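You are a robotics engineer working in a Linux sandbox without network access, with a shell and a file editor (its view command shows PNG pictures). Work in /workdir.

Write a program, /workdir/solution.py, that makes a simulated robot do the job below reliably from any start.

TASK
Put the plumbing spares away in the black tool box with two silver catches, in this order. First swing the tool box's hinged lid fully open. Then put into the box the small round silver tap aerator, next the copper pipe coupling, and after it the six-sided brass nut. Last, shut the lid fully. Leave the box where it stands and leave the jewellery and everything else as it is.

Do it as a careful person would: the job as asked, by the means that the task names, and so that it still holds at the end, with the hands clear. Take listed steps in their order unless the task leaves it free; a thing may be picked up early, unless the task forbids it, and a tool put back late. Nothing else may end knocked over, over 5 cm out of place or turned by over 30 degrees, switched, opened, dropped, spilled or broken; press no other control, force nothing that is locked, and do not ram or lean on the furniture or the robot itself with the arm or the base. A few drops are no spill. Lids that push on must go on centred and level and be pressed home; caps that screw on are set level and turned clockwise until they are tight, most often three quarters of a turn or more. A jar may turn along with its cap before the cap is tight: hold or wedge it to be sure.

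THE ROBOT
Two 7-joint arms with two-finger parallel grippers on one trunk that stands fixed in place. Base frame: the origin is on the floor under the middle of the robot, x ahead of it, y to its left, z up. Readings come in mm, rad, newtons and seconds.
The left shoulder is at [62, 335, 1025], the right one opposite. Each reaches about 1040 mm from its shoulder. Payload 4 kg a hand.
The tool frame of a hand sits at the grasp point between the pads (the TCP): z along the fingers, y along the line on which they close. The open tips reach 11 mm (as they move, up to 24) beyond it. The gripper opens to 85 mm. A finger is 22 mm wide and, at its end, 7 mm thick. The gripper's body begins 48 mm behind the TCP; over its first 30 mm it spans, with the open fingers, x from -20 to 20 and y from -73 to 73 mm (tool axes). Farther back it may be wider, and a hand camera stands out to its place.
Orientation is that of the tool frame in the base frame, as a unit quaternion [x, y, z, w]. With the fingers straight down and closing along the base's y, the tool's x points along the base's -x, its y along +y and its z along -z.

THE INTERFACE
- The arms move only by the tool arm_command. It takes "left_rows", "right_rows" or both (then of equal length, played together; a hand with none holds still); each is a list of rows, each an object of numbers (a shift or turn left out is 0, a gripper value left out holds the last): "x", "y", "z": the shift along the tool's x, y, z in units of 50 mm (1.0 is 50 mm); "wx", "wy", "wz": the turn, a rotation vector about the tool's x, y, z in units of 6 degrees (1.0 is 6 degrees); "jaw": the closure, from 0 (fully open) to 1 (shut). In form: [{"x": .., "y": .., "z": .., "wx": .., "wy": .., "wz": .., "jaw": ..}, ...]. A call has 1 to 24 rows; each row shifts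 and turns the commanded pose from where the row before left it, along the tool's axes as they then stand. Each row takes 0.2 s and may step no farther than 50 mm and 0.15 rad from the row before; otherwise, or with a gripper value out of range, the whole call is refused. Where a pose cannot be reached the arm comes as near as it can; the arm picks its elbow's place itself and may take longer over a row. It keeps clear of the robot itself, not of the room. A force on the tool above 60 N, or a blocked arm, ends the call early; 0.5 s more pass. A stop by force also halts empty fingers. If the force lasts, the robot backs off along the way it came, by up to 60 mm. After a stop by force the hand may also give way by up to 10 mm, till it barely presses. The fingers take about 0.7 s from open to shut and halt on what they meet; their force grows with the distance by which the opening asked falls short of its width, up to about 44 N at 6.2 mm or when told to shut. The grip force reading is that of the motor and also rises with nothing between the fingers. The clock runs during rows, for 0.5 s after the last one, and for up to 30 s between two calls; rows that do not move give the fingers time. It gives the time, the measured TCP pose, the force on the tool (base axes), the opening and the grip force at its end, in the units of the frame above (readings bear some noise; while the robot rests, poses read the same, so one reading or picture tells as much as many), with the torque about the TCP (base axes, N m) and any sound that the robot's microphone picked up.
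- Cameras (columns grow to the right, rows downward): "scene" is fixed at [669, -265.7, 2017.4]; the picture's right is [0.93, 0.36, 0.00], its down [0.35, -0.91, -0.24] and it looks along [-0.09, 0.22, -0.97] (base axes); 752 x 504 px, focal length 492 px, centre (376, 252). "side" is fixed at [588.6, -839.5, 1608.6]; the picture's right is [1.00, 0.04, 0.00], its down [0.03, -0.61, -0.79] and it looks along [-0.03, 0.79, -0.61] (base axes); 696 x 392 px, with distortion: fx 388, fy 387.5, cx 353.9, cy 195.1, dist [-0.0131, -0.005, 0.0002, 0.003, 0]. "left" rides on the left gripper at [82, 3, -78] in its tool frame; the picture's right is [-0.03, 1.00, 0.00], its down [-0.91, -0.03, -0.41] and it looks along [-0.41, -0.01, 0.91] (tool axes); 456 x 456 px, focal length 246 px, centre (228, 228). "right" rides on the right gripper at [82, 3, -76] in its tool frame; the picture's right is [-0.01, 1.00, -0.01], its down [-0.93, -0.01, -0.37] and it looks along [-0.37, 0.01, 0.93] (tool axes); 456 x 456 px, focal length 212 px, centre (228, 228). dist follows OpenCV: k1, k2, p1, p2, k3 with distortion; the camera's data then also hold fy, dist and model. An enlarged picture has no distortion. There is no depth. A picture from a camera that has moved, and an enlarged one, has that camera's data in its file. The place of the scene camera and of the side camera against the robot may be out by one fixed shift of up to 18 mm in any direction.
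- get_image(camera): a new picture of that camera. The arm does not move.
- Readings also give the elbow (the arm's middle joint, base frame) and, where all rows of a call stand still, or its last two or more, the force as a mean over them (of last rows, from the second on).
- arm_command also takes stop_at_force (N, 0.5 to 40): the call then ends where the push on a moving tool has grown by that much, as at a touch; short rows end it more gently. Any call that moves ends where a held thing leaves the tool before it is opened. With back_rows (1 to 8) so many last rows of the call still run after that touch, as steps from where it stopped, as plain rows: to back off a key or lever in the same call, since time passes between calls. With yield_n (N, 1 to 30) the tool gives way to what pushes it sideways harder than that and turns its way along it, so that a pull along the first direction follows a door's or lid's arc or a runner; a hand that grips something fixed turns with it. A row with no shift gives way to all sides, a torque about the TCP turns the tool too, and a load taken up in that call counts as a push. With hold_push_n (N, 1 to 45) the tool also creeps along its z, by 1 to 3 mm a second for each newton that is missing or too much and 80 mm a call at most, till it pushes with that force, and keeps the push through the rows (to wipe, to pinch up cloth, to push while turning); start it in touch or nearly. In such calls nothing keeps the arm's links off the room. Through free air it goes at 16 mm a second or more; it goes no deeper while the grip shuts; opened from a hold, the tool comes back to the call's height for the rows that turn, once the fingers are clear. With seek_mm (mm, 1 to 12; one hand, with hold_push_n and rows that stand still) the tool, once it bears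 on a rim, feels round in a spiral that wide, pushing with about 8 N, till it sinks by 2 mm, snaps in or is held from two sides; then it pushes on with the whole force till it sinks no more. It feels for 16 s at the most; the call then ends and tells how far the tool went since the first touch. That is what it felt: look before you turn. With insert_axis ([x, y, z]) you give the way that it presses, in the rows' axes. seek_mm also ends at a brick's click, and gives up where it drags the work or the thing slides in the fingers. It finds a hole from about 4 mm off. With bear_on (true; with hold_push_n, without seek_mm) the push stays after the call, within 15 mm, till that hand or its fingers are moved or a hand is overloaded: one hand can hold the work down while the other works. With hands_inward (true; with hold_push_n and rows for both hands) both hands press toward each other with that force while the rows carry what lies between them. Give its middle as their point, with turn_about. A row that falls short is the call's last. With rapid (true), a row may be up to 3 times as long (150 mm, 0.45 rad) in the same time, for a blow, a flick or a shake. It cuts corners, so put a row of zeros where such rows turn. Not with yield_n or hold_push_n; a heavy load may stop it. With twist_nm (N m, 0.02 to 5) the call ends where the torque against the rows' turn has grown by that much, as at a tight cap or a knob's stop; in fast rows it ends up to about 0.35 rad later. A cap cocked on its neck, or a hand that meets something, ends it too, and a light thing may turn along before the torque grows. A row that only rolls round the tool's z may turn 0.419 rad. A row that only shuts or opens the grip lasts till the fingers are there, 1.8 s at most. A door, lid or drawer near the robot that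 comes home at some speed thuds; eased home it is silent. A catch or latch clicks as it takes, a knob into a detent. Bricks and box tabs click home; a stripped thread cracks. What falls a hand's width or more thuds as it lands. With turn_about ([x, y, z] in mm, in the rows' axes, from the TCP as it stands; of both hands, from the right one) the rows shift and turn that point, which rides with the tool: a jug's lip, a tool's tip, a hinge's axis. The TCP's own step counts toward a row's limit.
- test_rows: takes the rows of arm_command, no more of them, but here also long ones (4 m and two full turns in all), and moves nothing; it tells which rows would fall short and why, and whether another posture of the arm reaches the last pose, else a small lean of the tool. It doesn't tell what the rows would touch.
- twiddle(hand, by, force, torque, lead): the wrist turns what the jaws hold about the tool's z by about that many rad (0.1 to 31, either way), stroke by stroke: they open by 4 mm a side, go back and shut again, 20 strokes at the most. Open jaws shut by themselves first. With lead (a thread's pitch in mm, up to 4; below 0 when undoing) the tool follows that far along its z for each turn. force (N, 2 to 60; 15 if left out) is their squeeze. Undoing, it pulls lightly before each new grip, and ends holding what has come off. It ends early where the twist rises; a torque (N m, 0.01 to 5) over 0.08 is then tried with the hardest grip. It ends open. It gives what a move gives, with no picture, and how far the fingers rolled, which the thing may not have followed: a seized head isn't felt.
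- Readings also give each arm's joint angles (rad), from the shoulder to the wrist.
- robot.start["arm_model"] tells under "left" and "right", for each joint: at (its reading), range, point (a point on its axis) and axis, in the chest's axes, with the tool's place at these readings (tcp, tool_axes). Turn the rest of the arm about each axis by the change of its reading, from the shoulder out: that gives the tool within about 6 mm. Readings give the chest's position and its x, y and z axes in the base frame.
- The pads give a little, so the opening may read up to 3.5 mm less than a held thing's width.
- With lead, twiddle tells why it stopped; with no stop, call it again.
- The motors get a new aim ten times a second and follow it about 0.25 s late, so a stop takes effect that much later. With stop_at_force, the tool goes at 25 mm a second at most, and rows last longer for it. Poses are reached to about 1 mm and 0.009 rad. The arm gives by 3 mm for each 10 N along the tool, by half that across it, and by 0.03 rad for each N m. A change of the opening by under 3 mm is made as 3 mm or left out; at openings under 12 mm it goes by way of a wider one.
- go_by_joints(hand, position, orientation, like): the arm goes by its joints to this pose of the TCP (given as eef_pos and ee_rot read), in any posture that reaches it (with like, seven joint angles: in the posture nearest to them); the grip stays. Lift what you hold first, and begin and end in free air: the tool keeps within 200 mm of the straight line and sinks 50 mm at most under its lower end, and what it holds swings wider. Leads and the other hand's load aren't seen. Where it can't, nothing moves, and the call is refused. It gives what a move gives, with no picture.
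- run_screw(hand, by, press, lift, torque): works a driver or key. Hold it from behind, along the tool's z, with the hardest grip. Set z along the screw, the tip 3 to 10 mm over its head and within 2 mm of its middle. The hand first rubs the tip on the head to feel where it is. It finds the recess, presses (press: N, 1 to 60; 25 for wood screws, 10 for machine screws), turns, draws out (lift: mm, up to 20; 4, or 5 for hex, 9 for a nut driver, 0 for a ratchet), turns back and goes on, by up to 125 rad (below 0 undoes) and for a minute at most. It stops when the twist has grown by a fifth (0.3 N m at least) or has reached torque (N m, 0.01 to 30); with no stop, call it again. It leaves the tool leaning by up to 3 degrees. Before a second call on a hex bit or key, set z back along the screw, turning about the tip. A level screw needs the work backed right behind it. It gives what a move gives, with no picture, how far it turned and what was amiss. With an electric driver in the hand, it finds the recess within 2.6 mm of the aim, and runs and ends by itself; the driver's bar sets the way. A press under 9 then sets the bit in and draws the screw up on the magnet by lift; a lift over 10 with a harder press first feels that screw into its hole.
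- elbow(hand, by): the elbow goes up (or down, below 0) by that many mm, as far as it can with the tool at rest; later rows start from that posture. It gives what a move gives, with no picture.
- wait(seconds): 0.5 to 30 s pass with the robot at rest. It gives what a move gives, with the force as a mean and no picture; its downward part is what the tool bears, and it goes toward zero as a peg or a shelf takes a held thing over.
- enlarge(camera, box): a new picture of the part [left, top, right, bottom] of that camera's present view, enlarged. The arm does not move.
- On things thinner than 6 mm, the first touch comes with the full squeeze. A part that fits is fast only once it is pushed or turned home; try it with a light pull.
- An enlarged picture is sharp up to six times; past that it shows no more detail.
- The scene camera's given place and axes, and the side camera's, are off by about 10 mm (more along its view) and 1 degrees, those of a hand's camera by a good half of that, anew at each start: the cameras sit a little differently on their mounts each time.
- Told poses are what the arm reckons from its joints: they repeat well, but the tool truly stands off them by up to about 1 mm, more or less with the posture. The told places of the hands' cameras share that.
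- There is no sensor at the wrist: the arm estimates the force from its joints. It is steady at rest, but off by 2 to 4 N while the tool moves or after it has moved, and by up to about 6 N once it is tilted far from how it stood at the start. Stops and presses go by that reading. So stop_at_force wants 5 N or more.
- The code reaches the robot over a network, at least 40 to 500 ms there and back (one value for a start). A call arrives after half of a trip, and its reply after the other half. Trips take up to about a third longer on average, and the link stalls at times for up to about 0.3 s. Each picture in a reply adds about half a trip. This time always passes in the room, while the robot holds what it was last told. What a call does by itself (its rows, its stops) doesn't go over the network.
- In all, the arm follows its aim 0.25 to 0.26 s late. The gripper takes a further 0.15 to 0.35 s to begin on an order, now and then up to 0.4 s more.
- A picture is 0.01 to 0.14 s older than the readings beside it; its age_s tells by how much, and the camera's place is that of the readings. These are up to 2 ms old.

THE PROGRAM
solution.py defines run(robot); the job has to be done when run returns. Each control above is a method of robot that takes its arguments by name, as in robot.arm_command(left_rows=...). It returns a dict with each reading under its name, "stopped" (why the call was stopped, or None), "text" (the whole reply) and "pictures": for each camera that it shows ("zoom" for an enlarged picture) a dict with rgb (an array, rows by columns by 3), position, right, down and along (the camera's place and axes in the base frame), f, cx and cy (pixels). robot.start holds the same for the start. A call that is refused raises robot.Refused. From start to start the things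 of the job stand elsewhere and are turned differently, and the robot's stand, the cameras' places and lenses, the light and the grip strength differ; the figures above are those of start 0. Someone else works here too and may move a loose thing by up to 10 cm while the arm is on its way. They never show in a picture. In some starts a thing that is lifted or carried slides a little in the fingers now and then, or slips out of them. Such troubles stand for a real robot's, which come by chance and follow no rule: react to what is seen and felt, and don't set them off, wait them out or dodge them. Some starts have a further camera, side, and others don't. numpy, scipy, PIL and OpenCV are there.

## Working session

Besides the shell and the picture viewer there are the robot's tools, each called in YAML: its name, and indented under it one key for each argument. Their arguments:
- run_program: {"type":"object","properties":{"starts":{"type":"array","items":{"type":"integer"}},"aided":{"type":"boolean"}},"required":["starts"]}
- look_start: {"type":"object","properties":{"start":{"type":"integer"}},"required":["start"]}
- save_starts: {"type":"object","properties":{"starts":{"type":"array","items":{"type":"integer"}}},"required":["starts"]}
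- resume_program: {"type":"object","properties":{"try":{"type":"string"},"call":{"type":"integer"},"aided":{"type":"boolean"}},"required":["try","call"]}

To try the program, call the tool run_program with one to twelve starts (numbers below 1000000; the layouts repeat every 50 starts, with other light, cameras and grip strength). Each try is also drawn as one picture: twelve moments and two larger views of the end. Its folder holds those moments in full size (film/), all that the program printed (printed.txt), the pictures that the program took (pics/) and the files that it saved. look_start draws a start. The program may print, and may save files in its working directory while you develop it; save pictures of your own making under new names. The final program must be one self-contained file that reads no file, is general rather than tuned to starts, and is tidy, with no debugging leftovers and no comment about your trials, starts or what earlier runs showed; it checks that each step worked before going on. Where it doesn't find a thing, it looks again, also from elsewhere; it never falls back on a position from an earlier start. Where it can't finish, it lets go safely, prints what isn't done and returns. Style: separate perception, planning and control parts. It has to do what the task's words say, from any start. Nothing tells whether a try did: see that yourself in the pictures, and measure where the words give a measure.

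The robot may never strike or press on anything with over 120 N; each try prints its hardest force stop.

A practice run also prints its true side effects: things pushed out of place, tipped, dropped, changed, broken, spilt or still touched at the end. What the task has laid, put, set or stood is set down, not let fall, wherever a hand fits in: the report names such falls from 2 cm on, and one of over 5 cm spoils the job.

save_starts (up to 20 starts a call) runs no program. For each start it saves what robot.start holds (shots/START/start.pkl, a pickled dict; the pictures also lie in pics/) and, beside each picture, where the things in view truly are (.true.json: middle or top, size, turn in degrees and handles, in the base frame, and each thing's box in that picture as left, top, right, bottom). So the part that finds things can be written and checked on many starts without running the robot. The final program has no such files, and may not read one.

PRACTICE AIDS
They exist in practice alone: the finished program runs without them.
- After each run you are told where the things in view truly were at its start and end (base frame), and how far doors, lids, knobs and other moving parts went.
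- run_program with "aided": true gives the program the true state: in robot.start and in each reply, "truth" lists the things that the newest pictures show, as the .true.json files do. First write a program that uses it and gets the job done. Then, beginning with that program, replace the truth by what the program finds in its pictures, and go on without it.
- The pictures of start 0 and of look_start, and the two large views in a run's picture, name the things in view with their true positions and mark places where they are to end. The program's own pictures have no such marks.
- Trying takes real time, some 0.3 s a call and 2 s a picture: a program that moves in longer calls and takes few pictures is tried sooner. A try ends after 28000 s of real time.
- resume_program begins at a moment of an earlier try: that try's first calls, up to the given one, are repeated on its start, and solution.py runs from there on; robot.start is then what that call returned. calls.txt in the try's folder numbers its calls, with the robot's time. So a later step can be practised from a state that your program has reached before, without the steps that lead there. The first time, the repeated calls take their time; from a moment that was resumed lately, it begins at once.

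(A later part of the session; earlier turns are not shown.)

```bash
cd /workdir && mkdir -p dev view && cat > dev/sheet.py <<'E'
import sys,cv2,numpy as np
def sheet(files,out,cols,scale=1.0,labels=None):
    ims=[]
    for i,f in enumerate(files):
        im=cv2.imread(f) if isinstance(f,str) else f
        if im is None: im=np.zeros((100,100,3),np.uint8)
        im=cv2.resize(im,None,fx=scale,fy=scale,interpolation=cv2.INTER_AREA if scale<1 else cv2.INTER_CUBIC)
        im=im.copy()
        cv2.putText(im,str(labels[i] if labels else i),(4,16),0,0.55,(0,255,255),2)
        ims.append(im)
    h=max(i.shape[0] for i in ims);w=max(i.shape[1] for i in ims)
    rows=(len(ims)+cols-1)//cols
    S=np.zeros((rows*h,cols*w,3),np.uint8)
    for k,im in enumerate(ims):
        S[k//cols*h:k//cols*h+im.shape[0],k%cols*w:k%cols*w+im.shape[1]]=im
    cv2.imwrite(out,S)
E
python3 - <<'E'
import json,pickle,sys,os
sys.path.insert(0,'dev')
from sheet import sheet
for s in range(30):
    if not os.path.exists(f'shots/{s}'): continue
    d=pickle.load(open(f'shots/{s}/start.pkl','rb'))
    T={}
    for c in d['pictures']:
        for t in json.load(open(f'shots/{s}/pics/000_{c}.true.json'))['things']: T[t['name']]=t
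    print(s,list(d['pictures']),d['pictures']['scene']['position'],d['pictures']['scene']['f'],d['pictures']['scene']['rgb'].shape)
    for n,t in T.items(): print('    ',{k:v for k,v in t.items() if k not in('box','moves')})
for k in range(0,18,6):
    sheet([f'shots/{s}/pics/000_scene.png' for s in range(k,k+6)],f'view/sc{k}.png',2,1,list(range(k,k+6)))
E
```

```text
0 ['scene', 'right', 'left', 'side'] [ 669.  -265.7 2017.4] 492.3 (504, 752, 3)
     {'name': 'tool box lid', 'centre': [782.0, 195.0, 979.0], 'handles': [[798.0, 90.0, 942.0]], 'axis': [-0.99, -0.15, 0.0], 'pivot': [766.0, 301.0, 936.0], 'now': -0.0, 'shut_open': [0.0, 105.0]}
     {'name': 'scaled tap aerator', 'centre': [710.0, -377.0, 822.0], 'size': [26.0, 25.0, 20.0], 'yaw': 83.0, 'tilt': 0, 'foot_top_z': [812.0, 832.0]}
     {'name': 'copper coupling', 'centre': [663.0, -232.0, 821.0], 'size': [40.0, 18.0, 18.0], 'yaw': 115.0, 'tilt': 55, 'foot_top_z': [808.0, 834.0]}
     {'name': 'brass union nut', 'centre': [637.0, -38.0, 818.0], 'size': [28.0, 24.0, 13.0], 'yaw': -108.0, 'tilt': 0, 'foot_top_z': [812.0, 825.0]}
1 ['scene', 'right', 'left', 'side'] [ 689.5 -282.  1960.4] 451.4 (504, 752, 3)
     {'name': 'tool box lid', 'centre': [726.0, -33.0, 982.0], 'handles': [[832.0, -36.0, 946.0]], 'axis': [-0.03, -1.0, 0.0], 'pivot': [619.0, -30.0, 940.0], 'now': -0.0, 'shut_open': [0.0, 105.0]}
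     {'name': 'scaled tap aerator', 'centre': [782.0, -435.0, 825.0], 'size': [26.0, 25.0, 20.0], 'yaw': 42.0, 'tilt': 0, 'foot_top_z': [815.0, 835.0]}
     {'name': 'copper coupling', 'centre': [866.0, -148.0, 825.0], 'size': [40.0, 18.0, 18.0], 'yaw': 2.0, 'tilt': 54, 'foot_top_z': [812.0, 837.0]}
     {'name': 'brass union nut', 'centre': [691.0, -268.0, 822.0], 'size': [28.0, 24.0, 13.0], 'yaw': -123.0, 'tilt': 0, 'foot_top_z': [815.0, 828.0]}
2 ['scene', 'right', 'left', 'side'] [ 496.9 -127.2 1918.7] 692.4 (504, 752, 3)
     {'name': 'tool box lid', 'centre': [727.0, 195.0, 982.0], 'handles': [[621.0, 202.0, 945.0]], 'axis': [0.06, 1.0, 0.0], 'pivot': [834.0, 189.0, 939.0], 'now': -0.0, 'shut_open': [0.0, 105.0]}
     {'name': 'scaled tap aerator', 'centre': [794.0, -103.0, 825.0], 'size': [26.0, 25.0, 20.0], 'yaw': 79.0, 'tilt': 0, 'foot_top_z': [815.0, 835.0]}
     {'name': 'copper coupling', 'centre': [589.0, -37.0, 824.0], 'size': [40.0, 18.0, 18.0], 'yaw': 178.0, 'tilt': 54, 'foot_top_z': [811.0, 837.0]}
     {'name': 'brass union nut', 'centre': [860.0, -190.0, 821.0], 'size': [28.0, 24.0, 13.0], 'yaw': -49.0, 'tilt': 0, 'foot_top_z': [815.0, 828.0]}
3 ['scene', 'right', 'left', 'side'] [ 554.4  239.7 1955.3] 692.4 (504, 752, 3)
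     {'name': 'tool box lid', 'centre': [692.0, 238.0, 973.0], 'handles': [[798.0, 250.0, 937.0]], 'axis': [0.12, -0.99, 0.0], 'pivot': [586.0, 225.0, 931.0], 'now': -0.0, 'shut_open': [0.0, 105.0]}
     {'name': 'scaled tap aerator', 'centre': [607.0, -274.0, 816.0], 'size': [26.0, 25.0, 20.0], 'yaw': -117.0, 'tilt': 0, 'foot_top_z': [806.0, 826.0]}
     {'name': 'copper coupling', 'centre': [823.0, -120.0, 815.0], 'size': [40.0, 18.0, 18.0], 'yaw': 153.0, 'tilt': 55, 'foot_top_z': [803.0, 828.0]}
     {'name': 'brass union nut', 'centre': [895.0, 32.0, 813.0], 'size': [28.0, 24.0, 13.0], 'yaw': 101.0, 'tilt': 0, 'foot_top_z': [806.0, 819.0]}
4 ['scene', 'right', 'left', 'side'] [ 862.9   53.8 1952.7] 504.3 (504, 752, 3)
     {'name': 'tool box lid', 'centre': [695.0, 172.0, 979.0], 'handles': [[701.0, 67.0, 943.0]], 'axis': [-1.0, -0.06, 0.0], 'pivot': [688.0, 279.0, 937.0], 'now': -0.0, 'shut_open': [0.0, 105.0]}
     {'name': 'scaled tap aerator', 'centre': [744.0, -352.0, 822.0], 'size': [26.0, 25.0, 20.0], 'yaw': 5.0, 'tilt': 0, 'foot_top_z': [812.0, 832.0]}
     {'name': 'copper coupling', 'centre': [756.0, -22.0, 822.0], 'size': [40.0, 18.0, 18.0], 'yaw': -39.0, 'tilt': 54, 'foot_top_z': [809.0, 835.0]}
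     {'name': 'brass union nut', 'centre': [543.0, -115.0, 819.0], 'size': [28.0, 24.0, 13.0], 'yaw': -101.0, 'tilt': 0, 'foot_top_z': [812.0, 825.0]}
5 ['scene', 'right', 'left', 'side'] [ 419.4  360.5 1903.3] 692.4 (504, 752, 3)
     {'name': 'tool box lid', 'centre': [598.0, 212.0, 970.0], 'handles': [[492.0, 211.0, 933.0]], 'axis': [0.0, 1.0, 0.0], 'pivot': [705.0, 212.0, 927.0], 'now': -0.0, 'shut_open': [0.0, 105.0]}
     {'name': 'scaled tap aerator', 'centre': [503.0, -192.0, 813.0], 'size': [26.0, 25.0, 20.0], 'yaw': 40.0, 'tilt': 0, 'foot_top_z': [803.0, 823.0]}
     {'name': 'copper coupling', 'centre': [677.0, -217.0, 812.0], 'size': [40.0, 18.0, 18.0], 'yaw': 179.0, 'tilt': 54, 'foot_top_z': [799.0, 825.0]}
     {'name': 'brass union nut', 'centre': [506.0, -35.0, 809.0], 'size': [28.0, 24.0, 13.0], 'yaw': 101.0, 'tilt': 0, 'foot_top_z': [803.0, 816.0]}
6 ['scene', 'right', 'left', 'side'] [ 709.5 -367.8 1918. ] 449.2 (504, 752, 3)
     {'name': 'tool box lid', 'centre': [703.0, 101.0, 973.0], 'handles': [[711.0, -5.0, 937.0]], 'axis': [-1.0, -0.08, 0.0], 'pivot': [695.0, 207.0, 931.0], 'now': -0.0, 'shut_open': [0.0, 105.0]}
     {'name': 'scaled tap aerator', 'centre': [684.0, -215.0, 816.0], 'size': [26.0, 25.0, 20.0], 'yaw': 62.0, 'tilt': 0, 'foot_top_z': [806.0, 826.0]}
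     {'name': 'copper coupling', 'centre': [771.0, -149.0, 816.0], 'size': [40.0, 18.0, 18.0], 'yaw': 180.0, 'tilt': 54, 'foot_top_z': [803.0, 829.0]}
     {'name': 'brass union nut', 'centre': [875.0, -377.0, 813.0], 'size': [28.0, 24.0, 13.0], 'yaw': 64.0, 'tilt': 0, 'foot_top_z': [806.0, 819.0]}
7 ['scene', 'right', 'left', 'side'] [ 401.   216.3 2023.2] 692.4 (504, 752, 3)
     {'name': 'tool box lid', 'centre': [621.0, 361.0, 984.0], 'handles': [[619.0, 467.0, 947.0]], 'axis': [1.0, 0.02, 0.0], 'pivot': [622.0, 254.0, 941.0], 'now': -0.0, 'shut_open': [0.0, 105.0]}
     {'name': 'scaled tap aerator', 'centre': [589.0, 66.0, 827.0], 'size': [26.0, 25.0, 20.0], 'yaw': -79.0, 'tilt': 0, 'foot_top_z': [817.0, 837.0]}
     {'name': 'copper coupling', 'centre': [698.0, 160.0, 826.0], 'size': [40.0, 18.0, 18.0], 'yaw': -26.0, 'tilt': 54, 'foot_top_z': [813.0, 839.0]}
     {'name': 'brass union nut', 'centre': [773.0, -58.0, 823.0], 'size': [28.0, 24.0, 13.0], 'yaw': 12.0, 'tilt': 0, 'foot_top_z': [817.0, 830.0]}
     {'name': 'weekly pill box Monday lid', 'centre': [631.0, -373.0, 839.0], 'axis': [0.13, 0.99, 0.0], 'pivot': [651.0, -376.0, 837.0], 'now': -0.0, 'shut_open': [0.0, 110.0]}
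     {'name': 'weekly pill box Tuesday lid', 'centre': [628.0, -399.0, 839.0], 'axis': [0.13, 0.99, 0.0], 'pivot': [648.0, -402.0, 837.0], 'now': -0.0, 'shut_open': [0.0, 110.0]}
     {'name': 'weekly pill box Wednesday lid', 'centre': [647.0, -214.0, 844.0], 'axis': [-0.22, 0.98, 0.0], 'pivot': [665.0, -210.0, 837.0], 'now': 15.4, 'shut_open': [0.0, 110.0]}
     {'name': 'weekly pill box Thursday lid', 'centre': [651.0, -240.0, 839.0], 'axis': [-0.22, 0.98, 0.0], 'pivot': [671.0, -235.0, 837.0], 'now': -0.0, 'shut_open': [0.0, 110.0]}
     {'name': 'weekly pill box Friday lid', 'centre': [657.0, -265.0, 839.0], 'axis': [-0.22, 0.98, 0.0], 'pivot': [677.0, -261.0, 837.0], 'now': -0.0, 'shut_open': [0.0, 110.0]}
     {'name': 'weekly pill box Saturday lid', 'centre': [663.0, -290.0, 839.0], 'axis': [-0.22, 0.98, 0.0], 'pivot': [682.0, -286.0, 837.0], 'now': -0.0, 'shut_open': [0.0, 110.0]}
     {'name': 'weekly pill box Sunday lid', 'centre': [670.0, -315.0, 846.0], 'axis': [-0.22, 0.98, 0.0], 'pivot': [688.0, -311.0, 837.0], 'now': 19.9, 'shut_open': [0.0, 110.0]}
     {'name': 'weekly pill box', 'centre': [623.0, -451.0, 827.0], 'size': [182.0, 36.0, 20.0], 'yaw': -97.0, 'tilt': 0, 'foot_top_z': [817.0, 837.0]}
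8 ['scene', 'right', 'left', 'side'] [ 506.6  -66.6 1957. ] 692.4 (504, 752, 3)
     {'name': 'tool box lid', 'centre': [742.0, 97.0, 985.0], 'handles': [[637.0, 109.0, 948.0]], 'axis': [0.12, 0.99, 0.0], 'pivot': [849.0, 84.0, 942.0], 'now': -0.0, 'shut_open': [0.0, 105.0]}
     {'name': 'scaled tap aerator', 'centre': [748.0, -298.0, 828.0], 'size': [26.0, 25.0, 20.0], 'yaw': -120.0, 'tilt': 0, 'foot_top_z': [818.0, 838.0]}
     {'name': 'copper coupling', 'centre': [817.0, -139.0, 827.0], 'size': [40.0, 18.0, 18.0], 'yaw': -39.0, 'tilt': 54, 'foot_top_z': [814.0, 840.0]}
     {'name': 'brass union nut', 'centre': [588.0, -216.0, 824.0], 'size': [28.0, 24.0, 13.0], 'yaw': 101.0, 'tilt': 0, 'foot_top_z': [818.0, 831.0]}
9 ['scene', 'right', 'left', 'side'] [ 552.9  -29.1 2000.7] 522.5 (504, 752, 3)
     {'name': 'tool box lid', 'centre': [611.0, 333.0, 975.0], 'handles': [[717.0, 336.0, 939.0]], 'axis': [0.03, -1.0, 0.0], 'pivot': [504.0, 330.0, 933.0], 'now': -0.0, 'shut_open': [0.0, 105.0]}
     {'name': 'scaled tap aerator', 'centre': [847.0, -234.0, 818.0], 'size': [26.0, 25.0, 20.0], 'yaw': -24.0, 'tilt': 0, 'foot_top_z': [808.0, 828.0]}
     {'name': 'copper coupling', 'centre': [759.0, -31.0, 818.0], 'size': [40.0, 18.0, 18.0], 'yaw': 55.0, 'tilt': 54, 'foot_top_z': [805.0, 831.0]}
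     {'name': 'brass union nut', 'centre': [826.0, -47.0, 815.0], 'size': [28.0, 24.0, 13.0], 'yaw': -9.0, 'tilt': 0, 'foot_top_z': [808.0, 821.0]}
10 ['scene', 'right', 'left', 'side'] [ 472.3  239.  1931.6] 690.7 (504, 752, 3)
     {'name': 'tool box lid', 'centre': [682.0, 195.0, 976.0], 'handles': [[682.0, 301.0, 940.0]], 'axis': [1.0, 0.0, 0.0], 'pivot': [682.0, 88.0, 934.0], 'now': -0.0, 'shut_open': [0.0, 105.0]}
     {'name': 'scaled tap aerator', 'centre': [716.0, -56.0, 819.0], 'size': [26.0, 25.0, 20.0], 'yaw': 157.0, 'tilt': 0, 'foot_top_z': [809.0, 829.0]}
     {'name': 'copper coupling', 'centre': [588.0, -35.0, 819.0], 'size': [40.0, 18.0, 18.0], 'yaw': 39.0, 'tilt': 54, 'foot_top_z': [806.0, 832.0]}
     {'name': 'brass union nut', 'centre': [810.0, -275.0, 816.0], 'size': [28.0, 24.0, 13.0], 'yaw': 106.0, 'tilt': 0, 'foot_top_z': [809.0, 822.0]}
11 ['scene', 'right', 'left', 'side'] [ 644.3 -178.  1948.3] 692.4 (504, 752, 3)
     {'name': 'tool box lid', 'centre': [598.0, 144.0, 987.0], 'handles': [[704.0, 147.0, 950.0]], 'axis': [0.03, -1.0, 0.0], 'pivot': [491.0, 141.0, 944.0], 'now': -0.0, 'shut_open': [0.0, 105.0]}
     {'name': 'scaled tap aerator', 'centre': [621.0, -196.0, 830.0], 'size': [26.0, 25.0, 20.0], 'yaw': 76.0, 'tilt': 0, 'foot_top_z': [820.0, 840.0]}
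     {'name': 'copper coupling', 'centre': [526.0, -283.0, 829.0], 'size': [40.0, 18.0, 18.0], 'yaw': 118.0, 'tilt': 54, 'foot_top_z': [816.0, 842.0]}
     {'name': 'brass union nut', 'centre': [667.0, -108.0, 826.0], 'size': [28.0, 24.0, 13.0], 'yaw': 16.0, 'tilt': 0, 'foot_top_z': [820.0, 833.0]}
12 ['scene', 'right', 'left', 'side'] [ 640.2  -53.8 1991.8] 475.6 (504, 752, 3)
     {'name': 'tool box lid', 'centre': [655.0, 146.0, 970.0], 'handles': [[551.0, 166.0, 933.0]], 'axis': [0.19, 0.98, 0.0], 'pivot': [760.0, 125.0, 927.0], 'now': -0.0, 'shut_open': [0.0, 105.0]}
     {'name': 'scaled tap aerator', 'centre': [502.0, -413.0, 813.0], 'size': [26.0, 25.0, 20.0], 'yaw': 22.0, 'tilt': 0, 'foot_top_z': [803.0, 823.0]}
     {'name': 'copper coupling', 'centre': [828.0, -72.0, 812.0], 'size': [40.0, 18.0, 18.0], 'yaw': 152.0, 'tilt': 54, 'foot_top_z': [799.0, 825.0]}
     {'name': 'brass union nut', 'centre': [547.0, -343.0, 809.0], 'size': [28.0, 24.0, 13.0], 'yaw': -169.0, 'tilt': 0, 'foot_top_z': [803.0, 816.0]}
13 ['scene', 'right', 'left', 'side'] [ 719.3  262.3 1937.9] 607.1 (504, 752, 3)
     {'name': 'tool box lid', 'centre': [649.0, 264.0, 974.0], 'handles': [[543.0, 274.0, 938.0]], 'axis': [0.1, 1.0, 0.0], 'pivot': [755.0, 254.0, 932.0], 'now': -0.0, 'shut_open': [0.0, 105.0]}
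     {'name': 'scaled tap aerator', 'centre': [567.0, -170.0, 817.0], 'size': [26.0, 25.0, 20.0], 'yaw': -88.0, 'tilt': 0, 'foot_top_z': [807.0, 827.0]}
     {'name': 'copper coupling', 'centre': [710.0, -82.0, 817.0], 'size': [40.0, 18.0, 18.0], 'yaw': -98.0, 'tilt': 54, 'foot_top_z': [804.0, 829.0]}
     {'name': 'brass union nut', 'centre': [841.0, 53.0, 814.0], 'size': [28.0, 24.0, 13.0], 'yaw': -145.0, 'tilt': 0, 'foot_top_z': [807.0, 820.0]}
14 ['scene', 'right', 'left', 'side'] [ 577.3   31.  1940.6] 692.4 (504, 752, 3)
     {'name': 'tool box lid', 'centre': [627.0, 210.0, 975.0], 'handles': [[733.0, 216.0, 939.0]], 'axis': [0.06, -1.0, 0.0], 'pivot': [520.0, 203.0, 933.0], 'now': -0.0, 'shut_open': [0.0, 105.0]}
     {'name': 'scaled tap aerator', 'centre': [717.0, -179.0, 818.0], 'size': [26.0, 25.0, 20.0], 'yaw': 54.0, 'tilt': 0, 'foot_top_z': [808.0, 828.0]}
     {'name': 'copper coupling', 'centre': [560.0, -127.0, 818.0], 'size': [40.0, 18.0, 18.0], 'yaw': 42.0, 'tilt': 54, 'foot_top_z': [805.0, 831.0]}
     {'name': 'brass union nut', 'centre': [689.0, -117.0, 815.0], 'size': [28.0, 24.0, 13.0], 'yaw': -130.0, 'tilt': 0, 'foot_top_z': [808.0, 821.0]}
15 ['scene', 'right', 'left', 'side'] [ 577.5  208.6 1966.3] 662.3 (504, 752, 3)
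     {'name': 'tool box lid', 'centre': [714.0, 102.0, 982.0], 'handles': [[805.0, 158.0, 946.0]], 'axis': [0.53, -0.85, 0.0], 'pivot': [623.0, 46.0, 940.0], 'now': -0.0, 'shut_open': [0.0, 105.0]}
     {'name': 'scaled tap aerator', 'centre': [760.0, -156.0, 826.0], 'size': [26.0, 25.0, 20.0], 'yaw': -131.0, 'tilt': 0, 'foot_top_z': [816.0, 836.0]}
     {'name': 'copper coupling', 'centre': [632.0, -224.0, 825.0], 'size': [40.0, 18.0, 18.0], 'yaw': 82.0, 'tilt': 54, 'foot_top_z': [812.0, 838.0]}
     {'name': 'brass union nut', 'centre': [812.0, -260.0, 822.0], 'size': [28.0, 24.0, 13.0], 'yaw': -129.0, 'tilt': 0, 'foot_top_z': [816.0, 829.0]}
16 ['scene', 'right', 'left', 'side'] [ 610.1  220.8 1971.4] 692.4 (504, 752, 3)
     {'name': 'tool box lid', 'centre': [757.0, 153.0, 981.0], 'handles': [[654.0, 128.0, 945.0]], 'axis': [-0.23, 0.97, 0.0], 'pivot': [862.0, 177.0, 939.0], 'now': -0.0, 'shut_open': [0.0, 105.0]}
     {'name': 'scaled tap aerator', 'centre': [639.0, -123.0, 824.0], 'size': [26.0, 25.0, 20.0], 'yaw': 169.0, 'tilt': 0, 'foot_top_z': [814.0, 834.0]}
     {'name': 'copper coupling', 'centre': [572.0, -212.0, 824.0], 'size': [40.0, 18.0, 18.0], 'yaw': 105.0, 'tilt': 78, 'foot_top_z': [812.0, 835.0]}
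     {'name': 'brass union nut', 'centre': [565.0, 84.0, 821.0], 'size': [28.0, 24.0, 13.0], 'yaw': -120.0, 'tilt': 0, 'foot_top_z': [814.0, 827.0]}
17 ['scene', 'right', 'left', 'side'] [ 481.6  -67.8 1934.2] 684.5 (504, 752, 3)
     {'name': 'tool box lid', 'centre': [711.0, 131.0, 971.0], 'handles': [[605.0, 136.0, 935.0]], 'axis': [0.05, 1.0, 0.0], 'pivot': [818.0, 125.0, 929.0], 'now': -0.0, 'shut_open': [0.0, 105.0]}
     {'name': 'scaled tap aerator', 'centre': [727.0, -136.0, 814.0], 'size': [26.0, 25.0, 20.0], 'yaw': 124.0, 'tilt': 0, 'foot_top_z': [804.0, 824.0]}
     {'name': 'copper coupling', 'centre': [798.0, -147.0, 814.0], 'size': [40.0, 18.0, 18.0], 'yaw': 144.0, 'tilt': 54, 'foot_top_z': [801.0, 827.0]}
     {'name': 'brass union nut', 'centre': [709.0, -266.0, 811.0], 'size': [28.0, 24.0, 13.0], 'yaw': 42.0, 'tilt': 0, 'foot_top_z': [804.0, 817.0]}
18 ['scene', 'right', 'left', 'side'] [ 503.2 -228.8 1917.1] 692.4 (504, 752, 3)
     {'name': 'tool box lid', 'centre': [636.0, 76.0, 968.0], 'handles': [[532.0, 95.0, 932.0]], 'axis': [0.18, 0.98, 0.0], 'pivot': [742.0, 56.0, 926.0], 'now': -0.0, 'shut_open': [0.0, 105.0]}
     {'name': 'scaled tap aerator', 'centre': [603.0, -207.0, 811.0], 'size': [26.0, 25.0, 20.0], 'yaw': -19.0, 'tilt': 0, 'foot_top_z': [801.0, 821.0]}
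     {'name': 'copper coupling', 'centre': [467.0, -285.0, 811.0], 'size': [40.0, 18.0, 18.0], 'yaw': 15.0, 'tilt': 54, 'foot_top_z': [798.0, 824.0]}
     {'name': 'brass union nut', 'centre': [756.0, -310.0, 808.0], 'size': [28.0, 24.0, 13.0], 'yaw': -138.0, 'tilt': 0, 'foot_top_z': [801.0, 814.0]}
19 ['scene', 'right', 'left', 'side'] [ 627.3  265.9 1961.7] 507.6 (504, 752, 3)
     {'name': 'tool box lid', 'centre': [565.0, 339.0, 972.0], 'handles': [[667.0, 367.0, 936.0]], 'axis': [0.26, -0.97, 0.0], 'pivot': [462.0, 312.0, 930.0], 'now': -0.0, 'shut_open': [0.0, 105.0]}
     {'name': 'scaled tap aerator', 'centre': [721.0, -93.0, 816.0], 'size': [26.0, 25.0, 20.0], 'yaw': -155.0, 'tilt': 0, 'foot_top_z': [806.0, 826.0]}
     {'name': 'copper coupling', 'centre': [671.0, -114.0, 815.0], 'size': [40.0, 18.0, 18.0], 'yaw': 31.0, 'tilt': 54, 'foot_top_z': [802.0, 828.0]}
     {'name': 'brass union nut', 'centre': [667.0, -66.0, 812.0], 'size': [28.0, 24.0, 13.0], 'yaw': 146.0, 'tilt': 0, 'foot_top_z': [806.0, 819.0]}
20 ['scene', 'right', 'left', 'side'] [ 747.5  282.3 1974.6] 485.2 (504, 752, 3)
     {'name': 'tool box lid', 'centre': [748.0, 190.0, 984.0], 'handles': [[756.0, 296.0, 948.0]], 'axis': [1.0, -0.07, 0.0], 'pivot': [741.0, 83.0, 942.0], 'now': -0.0, 'shut_open': [0.0, 105.0]}
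     {'name': 'scaled tap aerator', 'centre': [643.0, -417.0, 827.0], 'size': [26.0, 25.0, 20.0], 'yaw': -146.0, 'tilt': 0, 'foot_top_z': [817.0, 837.0]}
     {'name': 'copper coupling', 'centre': [698.0, -78.0, 827.0], 'size': [40.0, 18.0, 18.0], 'yaw': -100.0, 'tilt': 54, 'foot_top_z': [814.0, 840.0]}
     {'name': 'brass union nut', 'centre': [876.0, -63.0, 824.0], 'size': [28.0, 24.0, 13.0], 'yaw': -113.0, 'tilt': 0, 'foot_top_z': [817.0, 830.0]}
21 ['scene', 'right', 'left', 'side'] [ 754.1  158.1 1925.4] 494.1 (504, 752, 3)
     {'name': 'tool box lid', 'centre': [675.0, 124.0, 970.0], 'handles': [[569.0, 127.0, 933.0]], 'axis': [0.03, 1.0, 0.0], 'pivot': [782.0, 121.0, 927.0], 'now': -0.0, 'shut_open': [0.0, 105.0]}
     {'name': 'scaled tap aerator', 'centre': [573.0, -152.0, 813.0], 'size': [26.0, 25.0, 20.0], 'yaw': -147.0, 'tilt': 0, 'foot_top_z': [803.0, 823.0]}
     {'name': 'copper coupling', 'centre': [741.0, -253.0, 812.0], 'size': [40.0, 18.0, 18.0], 'yaw': -62.0, 'tilt': 54, 'foot_top_z': [799.0, 825.0]}
     {'name': 'brass union nut', 'centre': [554.0, -311.0, 809.0], 'size': [28.0, 24.0, 13.0], 'yaw': -92.0, 'tilt': 0, 'foot_top_z': [803.0, 816.0]}
22 ['scene', 'right', 'left', 'side'] [ 595.5  292.4 1959. ] 679.8 (504, 752, 3)
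     {'name': 'tool box lid', 'centre': [603.0, 305.0, 978.0], 'handles': [[709.0, 308.0, 942.0]], 'axis': [0.03, -1.0, 0.0], 'pivot': [496.0, 301.0, 936.0], 'now': -0.0, 'shut_open': [0.0, 105.0]}
     {'name': 'scaled tap aerator', 'centre': [527.0, -122.0, 822.0], 'size': [26.0, 25.0, 20.0], 'yaw': -78.0, 'tilt': 0, 'foot_top_z': [812.0, 832.0]}
     {'name': 'copper coupling', 'centre': [697.0, -144.0, 821.0], 'size': [40.0, 18.0, 18.0], 'yaw': -24.0, 'tilt': 54, 'foot_top_z': [808.0, 834.0]}
     {'name': 'brass union nut', 'centre': [566.0, -167.0, 818.0], 'size': [28.0, 24.0, 13.0], 'yaw': 122.0, 'tilt': 0, 'foot_top_z': [812.0, 825.0]}
23 ['scene', 'right', 'left', 'side'] [ 676.5  313.6 1946.8] 508.3 (504, 752, 3)
     {'name': 'tool box lid', 'centre': [624.0, 173.0, 986.0], 'handles': [[529.0, 219.0, 949.0]], 'axis': [0.43, 0.9, 0.0], 'pivot': [720.0, 127.0, 943.0], 'now': -0.0, 'shut_open': [0.0, 105.0]}
     {'name': 'scaled tap aerator', 'centre': [566.0, -249.0, 829.0], 'size': [26.0, 25.0, 20.0], 'yaw': 14.0, 'tilt': 0, 'foot_top_z': [819.0, 839.0]}
     {'name': 'copper coupling', 'centre': [709.0, -235.0, 828.0], 'size': [40.0, 18.0, 18.0], 'yaw': 61.0, 'tilt': 54, 'foot_top_z': [815.0, 841.0]}
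     {'name': 'brass union nut', 'centre': [752.0, -101.0, 825.0], 'size': [28.0, 24.0, 13.0], 'yaw': -57.0, 'tilt': 0, 'foot_top_z': [819.0, 832.0]}
24 ['scene', 'right', 'left', 'side'] [ 761.2 -161.1 1961.7] 571.9 (504, 752, 3)
     {'name': 'tool box lid', 'centre': [575.0, 330.0, 986.0], 'handles': [[681.0, 330.0, 950.0]], 'axis': [0.0, -1.0, 0.0], 'pivot': [468.0, 330.0, 944.0], 'now': -0.0, 'shut_open': [0.0, 105.0]}
     {'name': 'scaled tap aerator', 'centre': [679.0, -74.0, 829.0], 'size': [26.0, 25.0, 20.0], 'yaw': 178.0, 'tilt': 0, 'foot_top_z': [819.0, 839.0]}
     {'name': 'copper coupling', 'centre': [827.0, 26.0, 829.0], 'size': [40.0, 18.0, 18.0], 'yaw': 22.0, 'tilt': 54, 'foot_top_z': [816.0, 842.0]}
     {'name': 'brass union nut', 'centre': [569.0, -51.0, 826.0], 'size': [28.0, 24.0, 13.0], 'yaw': -48.0, 'tilt': 0, 'foot_top_z': [819.0, 832.0]}
     {'name': 'weekly pill box Wednesday lid', 'centre': [702.0, -269.0, 847.0], 'axis': [-0.28, 0.96, 0.0], 'pivot': [720.0, -264.0, 840.0], 'now': 15.7, 'shut_open': [0.0, 110.0]}
     {'name': 'weekly pill box Monday lid', 'centre': [687.0, -220.0, 841.0], 'axis': [-0.28, 0.96, 0.0], 'pivot': [706.0, -214.0, 840.0], 'now': -0.0, 'shut_open': [0.0, 110.0]}
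     {'name': 'weekly pill box Tuesday lid', 'centre': [694.0, -455.0, 841.0], 'axis': [0.07, 1.0, 0.0], 'pivot': [714.0, -457.0, 840.0], 'now': -0.0, 'shut_open': [0.0, 110.0]}
     {'name': 'weekly pill box Thursday lid', 'centre': [710.0, -294.0, 848.0], 'axis': [-0.28, 0.96, 0.0], 'pivot': [727.0, -289.0, 840.0], 'now': 19.7, 'shut_open': [0.0, 110.0]}
     {'name': 'weekly pill box Friday lid', 'centre': [715.0, -320.0, 841.0], 'axis': [-0.28, 0.96, 0.0], 'pivot': [734.0, -314.0, 840.0], 'now': -0.0, 'shut_open': [0.0, 110.0]}
25 ['scene', 'right', 'left', 'side'] [ 688.4   99.  2010.8] 603.1 (504, 752, 3)
     {'name': 'tool box lid', 'centre': [635.0, 219.0, 983.0], 'handles': [[530.0, 203.0, 946.0]], 'axis': [-0.15, 0.99, 0.0], 'pivot': [741.0, 235.0, 940.0], 'now': -0.0, 'shut_open': [0.0, 105.0]}
     {'name': 'scaled tap aerator', 'centre': [576.0, -145.0, 826.0], 'size': [26.0, 25.0, 20.0], 'yaw': 49.0, 'tilt': 0, 'foot_top_z': [816.0, 836.0]}
     {'name': 'copper coupling', 'centre': [737.0, -101.0, 825.0], 'size': [40.0, 18.0, 18.0], 'yaw': -175.0, 'tilt': 54, 'foot_top_z': [812.0, 838.0]}
     {'name': 'brass union nut', 'centre': [881.0, -260.0, 822.0], 'size': [28.0, 24.0, 13.0], 'yaw': 176.0, 'tilt': 0, 'foot_top_z': [816.0, 829.0]}
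26 ['scene', 'right', 'left', 'side'] [ 656.  -125.9 1971.9] 631.9 (504, 752, 3)
     {'name': 'tool box lid', 'centre': [603.0, 154.0, 985.0], 'handles': [[705.0, 184.0, 949.0]], 'axis': [0.28, -0.96, 0.0], 'pivot': [500.0, 124.0, 943.0], 'now': -0.0, 'shut_open': [0.0, 105.0]}
     {'name': 'scaled tap aerator', 'centre': [475.0, -314.0, 829.0], 'size': [26.0, 25.0, 20.0], 'yaw': 135.0, 'tilt': 0, 'foot_top_z': [819.0, 839.0]}
     {'name': 'copper coupling', 'centre': [617.0, -173.0, 828.0], 'size': [40.0, 18.0, 18.0], 'yaw': -8.0, 'tilt': 54, 'foot_top_z': [815.0, 841.0]}
     {'name': 'brass union nut', 'centre': [829.0, 49.0, 825.0], 'size': [28.0, 24.0, 13.0], 'yaw': 147.0, 'tilt': 0, 'foot_top_z': [819.0, 832.0]}
27 ['scene', 'right', 'left', 'side'] [ 657.4 -280.5 1946.6] 573.7 (504, 752, 3)
     {'name': 'tool box lid', 'centre': [692.0, 247.0, 976.0], 'handles': [[715.0, 144.0, 939.0]], 'axis': [-0.98, -0.22, 0.0], 'pivot': [669.0, 352.0, 933.0], 'now': -0.0, 'shut_open': [0.0, 105.0]}
     {'name': 'scaled tap aerator', 'centre': [541.0, 8.0, 819.0], 'size': [26.0, 25.0, 20.0], 'yaw': 170.0, 'tilt': 0, 'foot_top_z': [809.0, 829.0]}
     {'name': 'copper coupling', 'centre': [774.0, -239.0, 818.0], 'size': [40.0, 18.0, 18.0], 'yaw': -104.0, 'tilt': 54, 'foot_top_z': [805.0, 831.0]}
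     {'name': 'brass union nut', 'centre': [725.0, 9.0, 815.0], 'size': [28.0, 24.0, 13.0], 'yaw': -87.0, 'tilt': 0, 'foot_top_z': [809.0, 822.0]}
28 ['scene', 'right', 'left', 'side'] [ 856.   -42.8 1968.8] 662.5 (504, 752, 3)
     {'name': 'tool box lid', 'centre': [604.0, 321.0, 971.0], 'handles': [[706.0, 350.0, 935.0]], 'axis': [0.28, -0.96, 0.0], 'pivot': [502.0, 292.0, 929.0], 'now': -0.0, 'shut_open': [0.0, 105.0]}
     {'name': 'scaled tap aerator', 'centre': [586.0, -142.0, 815.0], 'size': [26.0, 25.0, 20.0], 'yaw': -80.0, 'tilt': 0, 'foot_top_z': [805.0, 825.0]}
     {'name': 'copper coupling', 'centre': [658.0, -10.0, 814.0], 'size': [40.0, 18.0, 18.0], 'yaw': -136.0, 'tilt': 54, 'foot_top_z': [801.0, 827.0]}
     {'name': 'brass union nut', 'centre': [745.0, 49.0, 811.0], 'size': [28.0, 24.0, 13.0], 'yaw': -122.0, 'tilt': 0, 'foot_top_z': [805.0, 818.0]}
     {'name': 'weekly pill box Monday lid', 'centre': [693.0, -375.0, 833.0], 'axis': [0.08, 1.0, 0.0], 'pivot': [711.0, -377.0, 825.0], 'now': 17.8, 'shut_open': [0.0, 110.0]}
     {'name': 'weekly pill box Tuesday lid', 'centre': [691.0, -190.0, 827.0], 'axis': [-0.26, 0.96, 0.0], 'pivot': [711.0, -185.0, 825.0], 'now': -0.0, 'shut_open': [0.0, 110.0]}
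     {'name': 'weekly pill box Wednesday lid', 'centre': [698.0, -215.0, 827.0], 'axis': [-0.26, 0.96, 0.0], 'pivot': [718.0, -210.0, 825.0], 'now': -0.0, 'shut_open': [0.0, 110.0]}
     {'name': 'weekly pill box Thursday lid', 'centre': [705.0, -241.0, 827.0], 'axis': [-0.26, 0.96, 0.0], 'pivot': [724.0, -235.0, 825.0], 'now': -0.0, 'shut_open': [0.0, 110.0]}
     {'name': 'weekly pill box Friday lid', 'centre': [683.0, -479.0, 827.0], 'axis': [0.08, 1.0, 0.0], 'pivot': [703.0, -480.0, 825.0], 'now': -0.0, 'shut_open': [0.0, 110.0]}
     {'name': 'weekly pill box Saturday lid', 'centre': [719.0, -291.0, 827.0], 'axis': [-0.26, 0.96, 0.0], 'pivot': [738.0, -285.0, 825.0], 'now': -0.0, 'shut_open': [0.0, 110.0]}
     {'name': 'weekly pill box Sunday lid', 'centre': [726.0, -316.0, 827.0], 'axis': [-0.26, 0.96, 0.0], 'pivot': [745.0, -310.0, 825.0], 'now': -0.0, 'shut_open': [0.0, 110.0]}
     {'name': 'weekly pill box', 'centre': [687.0, -453.0, 815.0], 'size': [182.0, 36.0, 20.0], 'yaw': -95.0, 'tilt': 0, 'foot_top_z': [805.0, 825.0]}
29 ['scene', 'right', 'left', 'side'] [ 423.9 -232.4 1904.2] 509.5 (504, 752, 3)
     {'name': 'tool box lid', 'centre': [710.0, 134.0, 983.0], 'handles': [[604.0, 141.0, 947.0]], 'axis': [0.06, 1.0, 0.0], 'pivot': [817.0, 128.0, 941.0], 'now': -0.0, 'shut_open': [0.0, 105.0]}
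     {'name': 'scaled tap aerator', 'centre': [726.0, -181.0, 827.0], 'size': [26.0, 25.0, 20.0], 'yaw': 77.0, 'tilt': 0, 'foot_top_z': [817.0, 837.0]}
     {'name': 'copper coupling', 'centre': [596.0, -296.0, 826.0], 'size': [40.0, 18.0, 18.0], 'yaw': -144.0, 'tilt': 54, 'foot_top_z': [813.0, 839.0]}
     {'name': 'brass union nut', 'centre': [888.0, -35.0, 823.0], 'size': [28.0, 24.0, 13.0], 'yaw': -85.0, 'tilt': 0, 'foot_top_z': [817.0, 830.0]}
```

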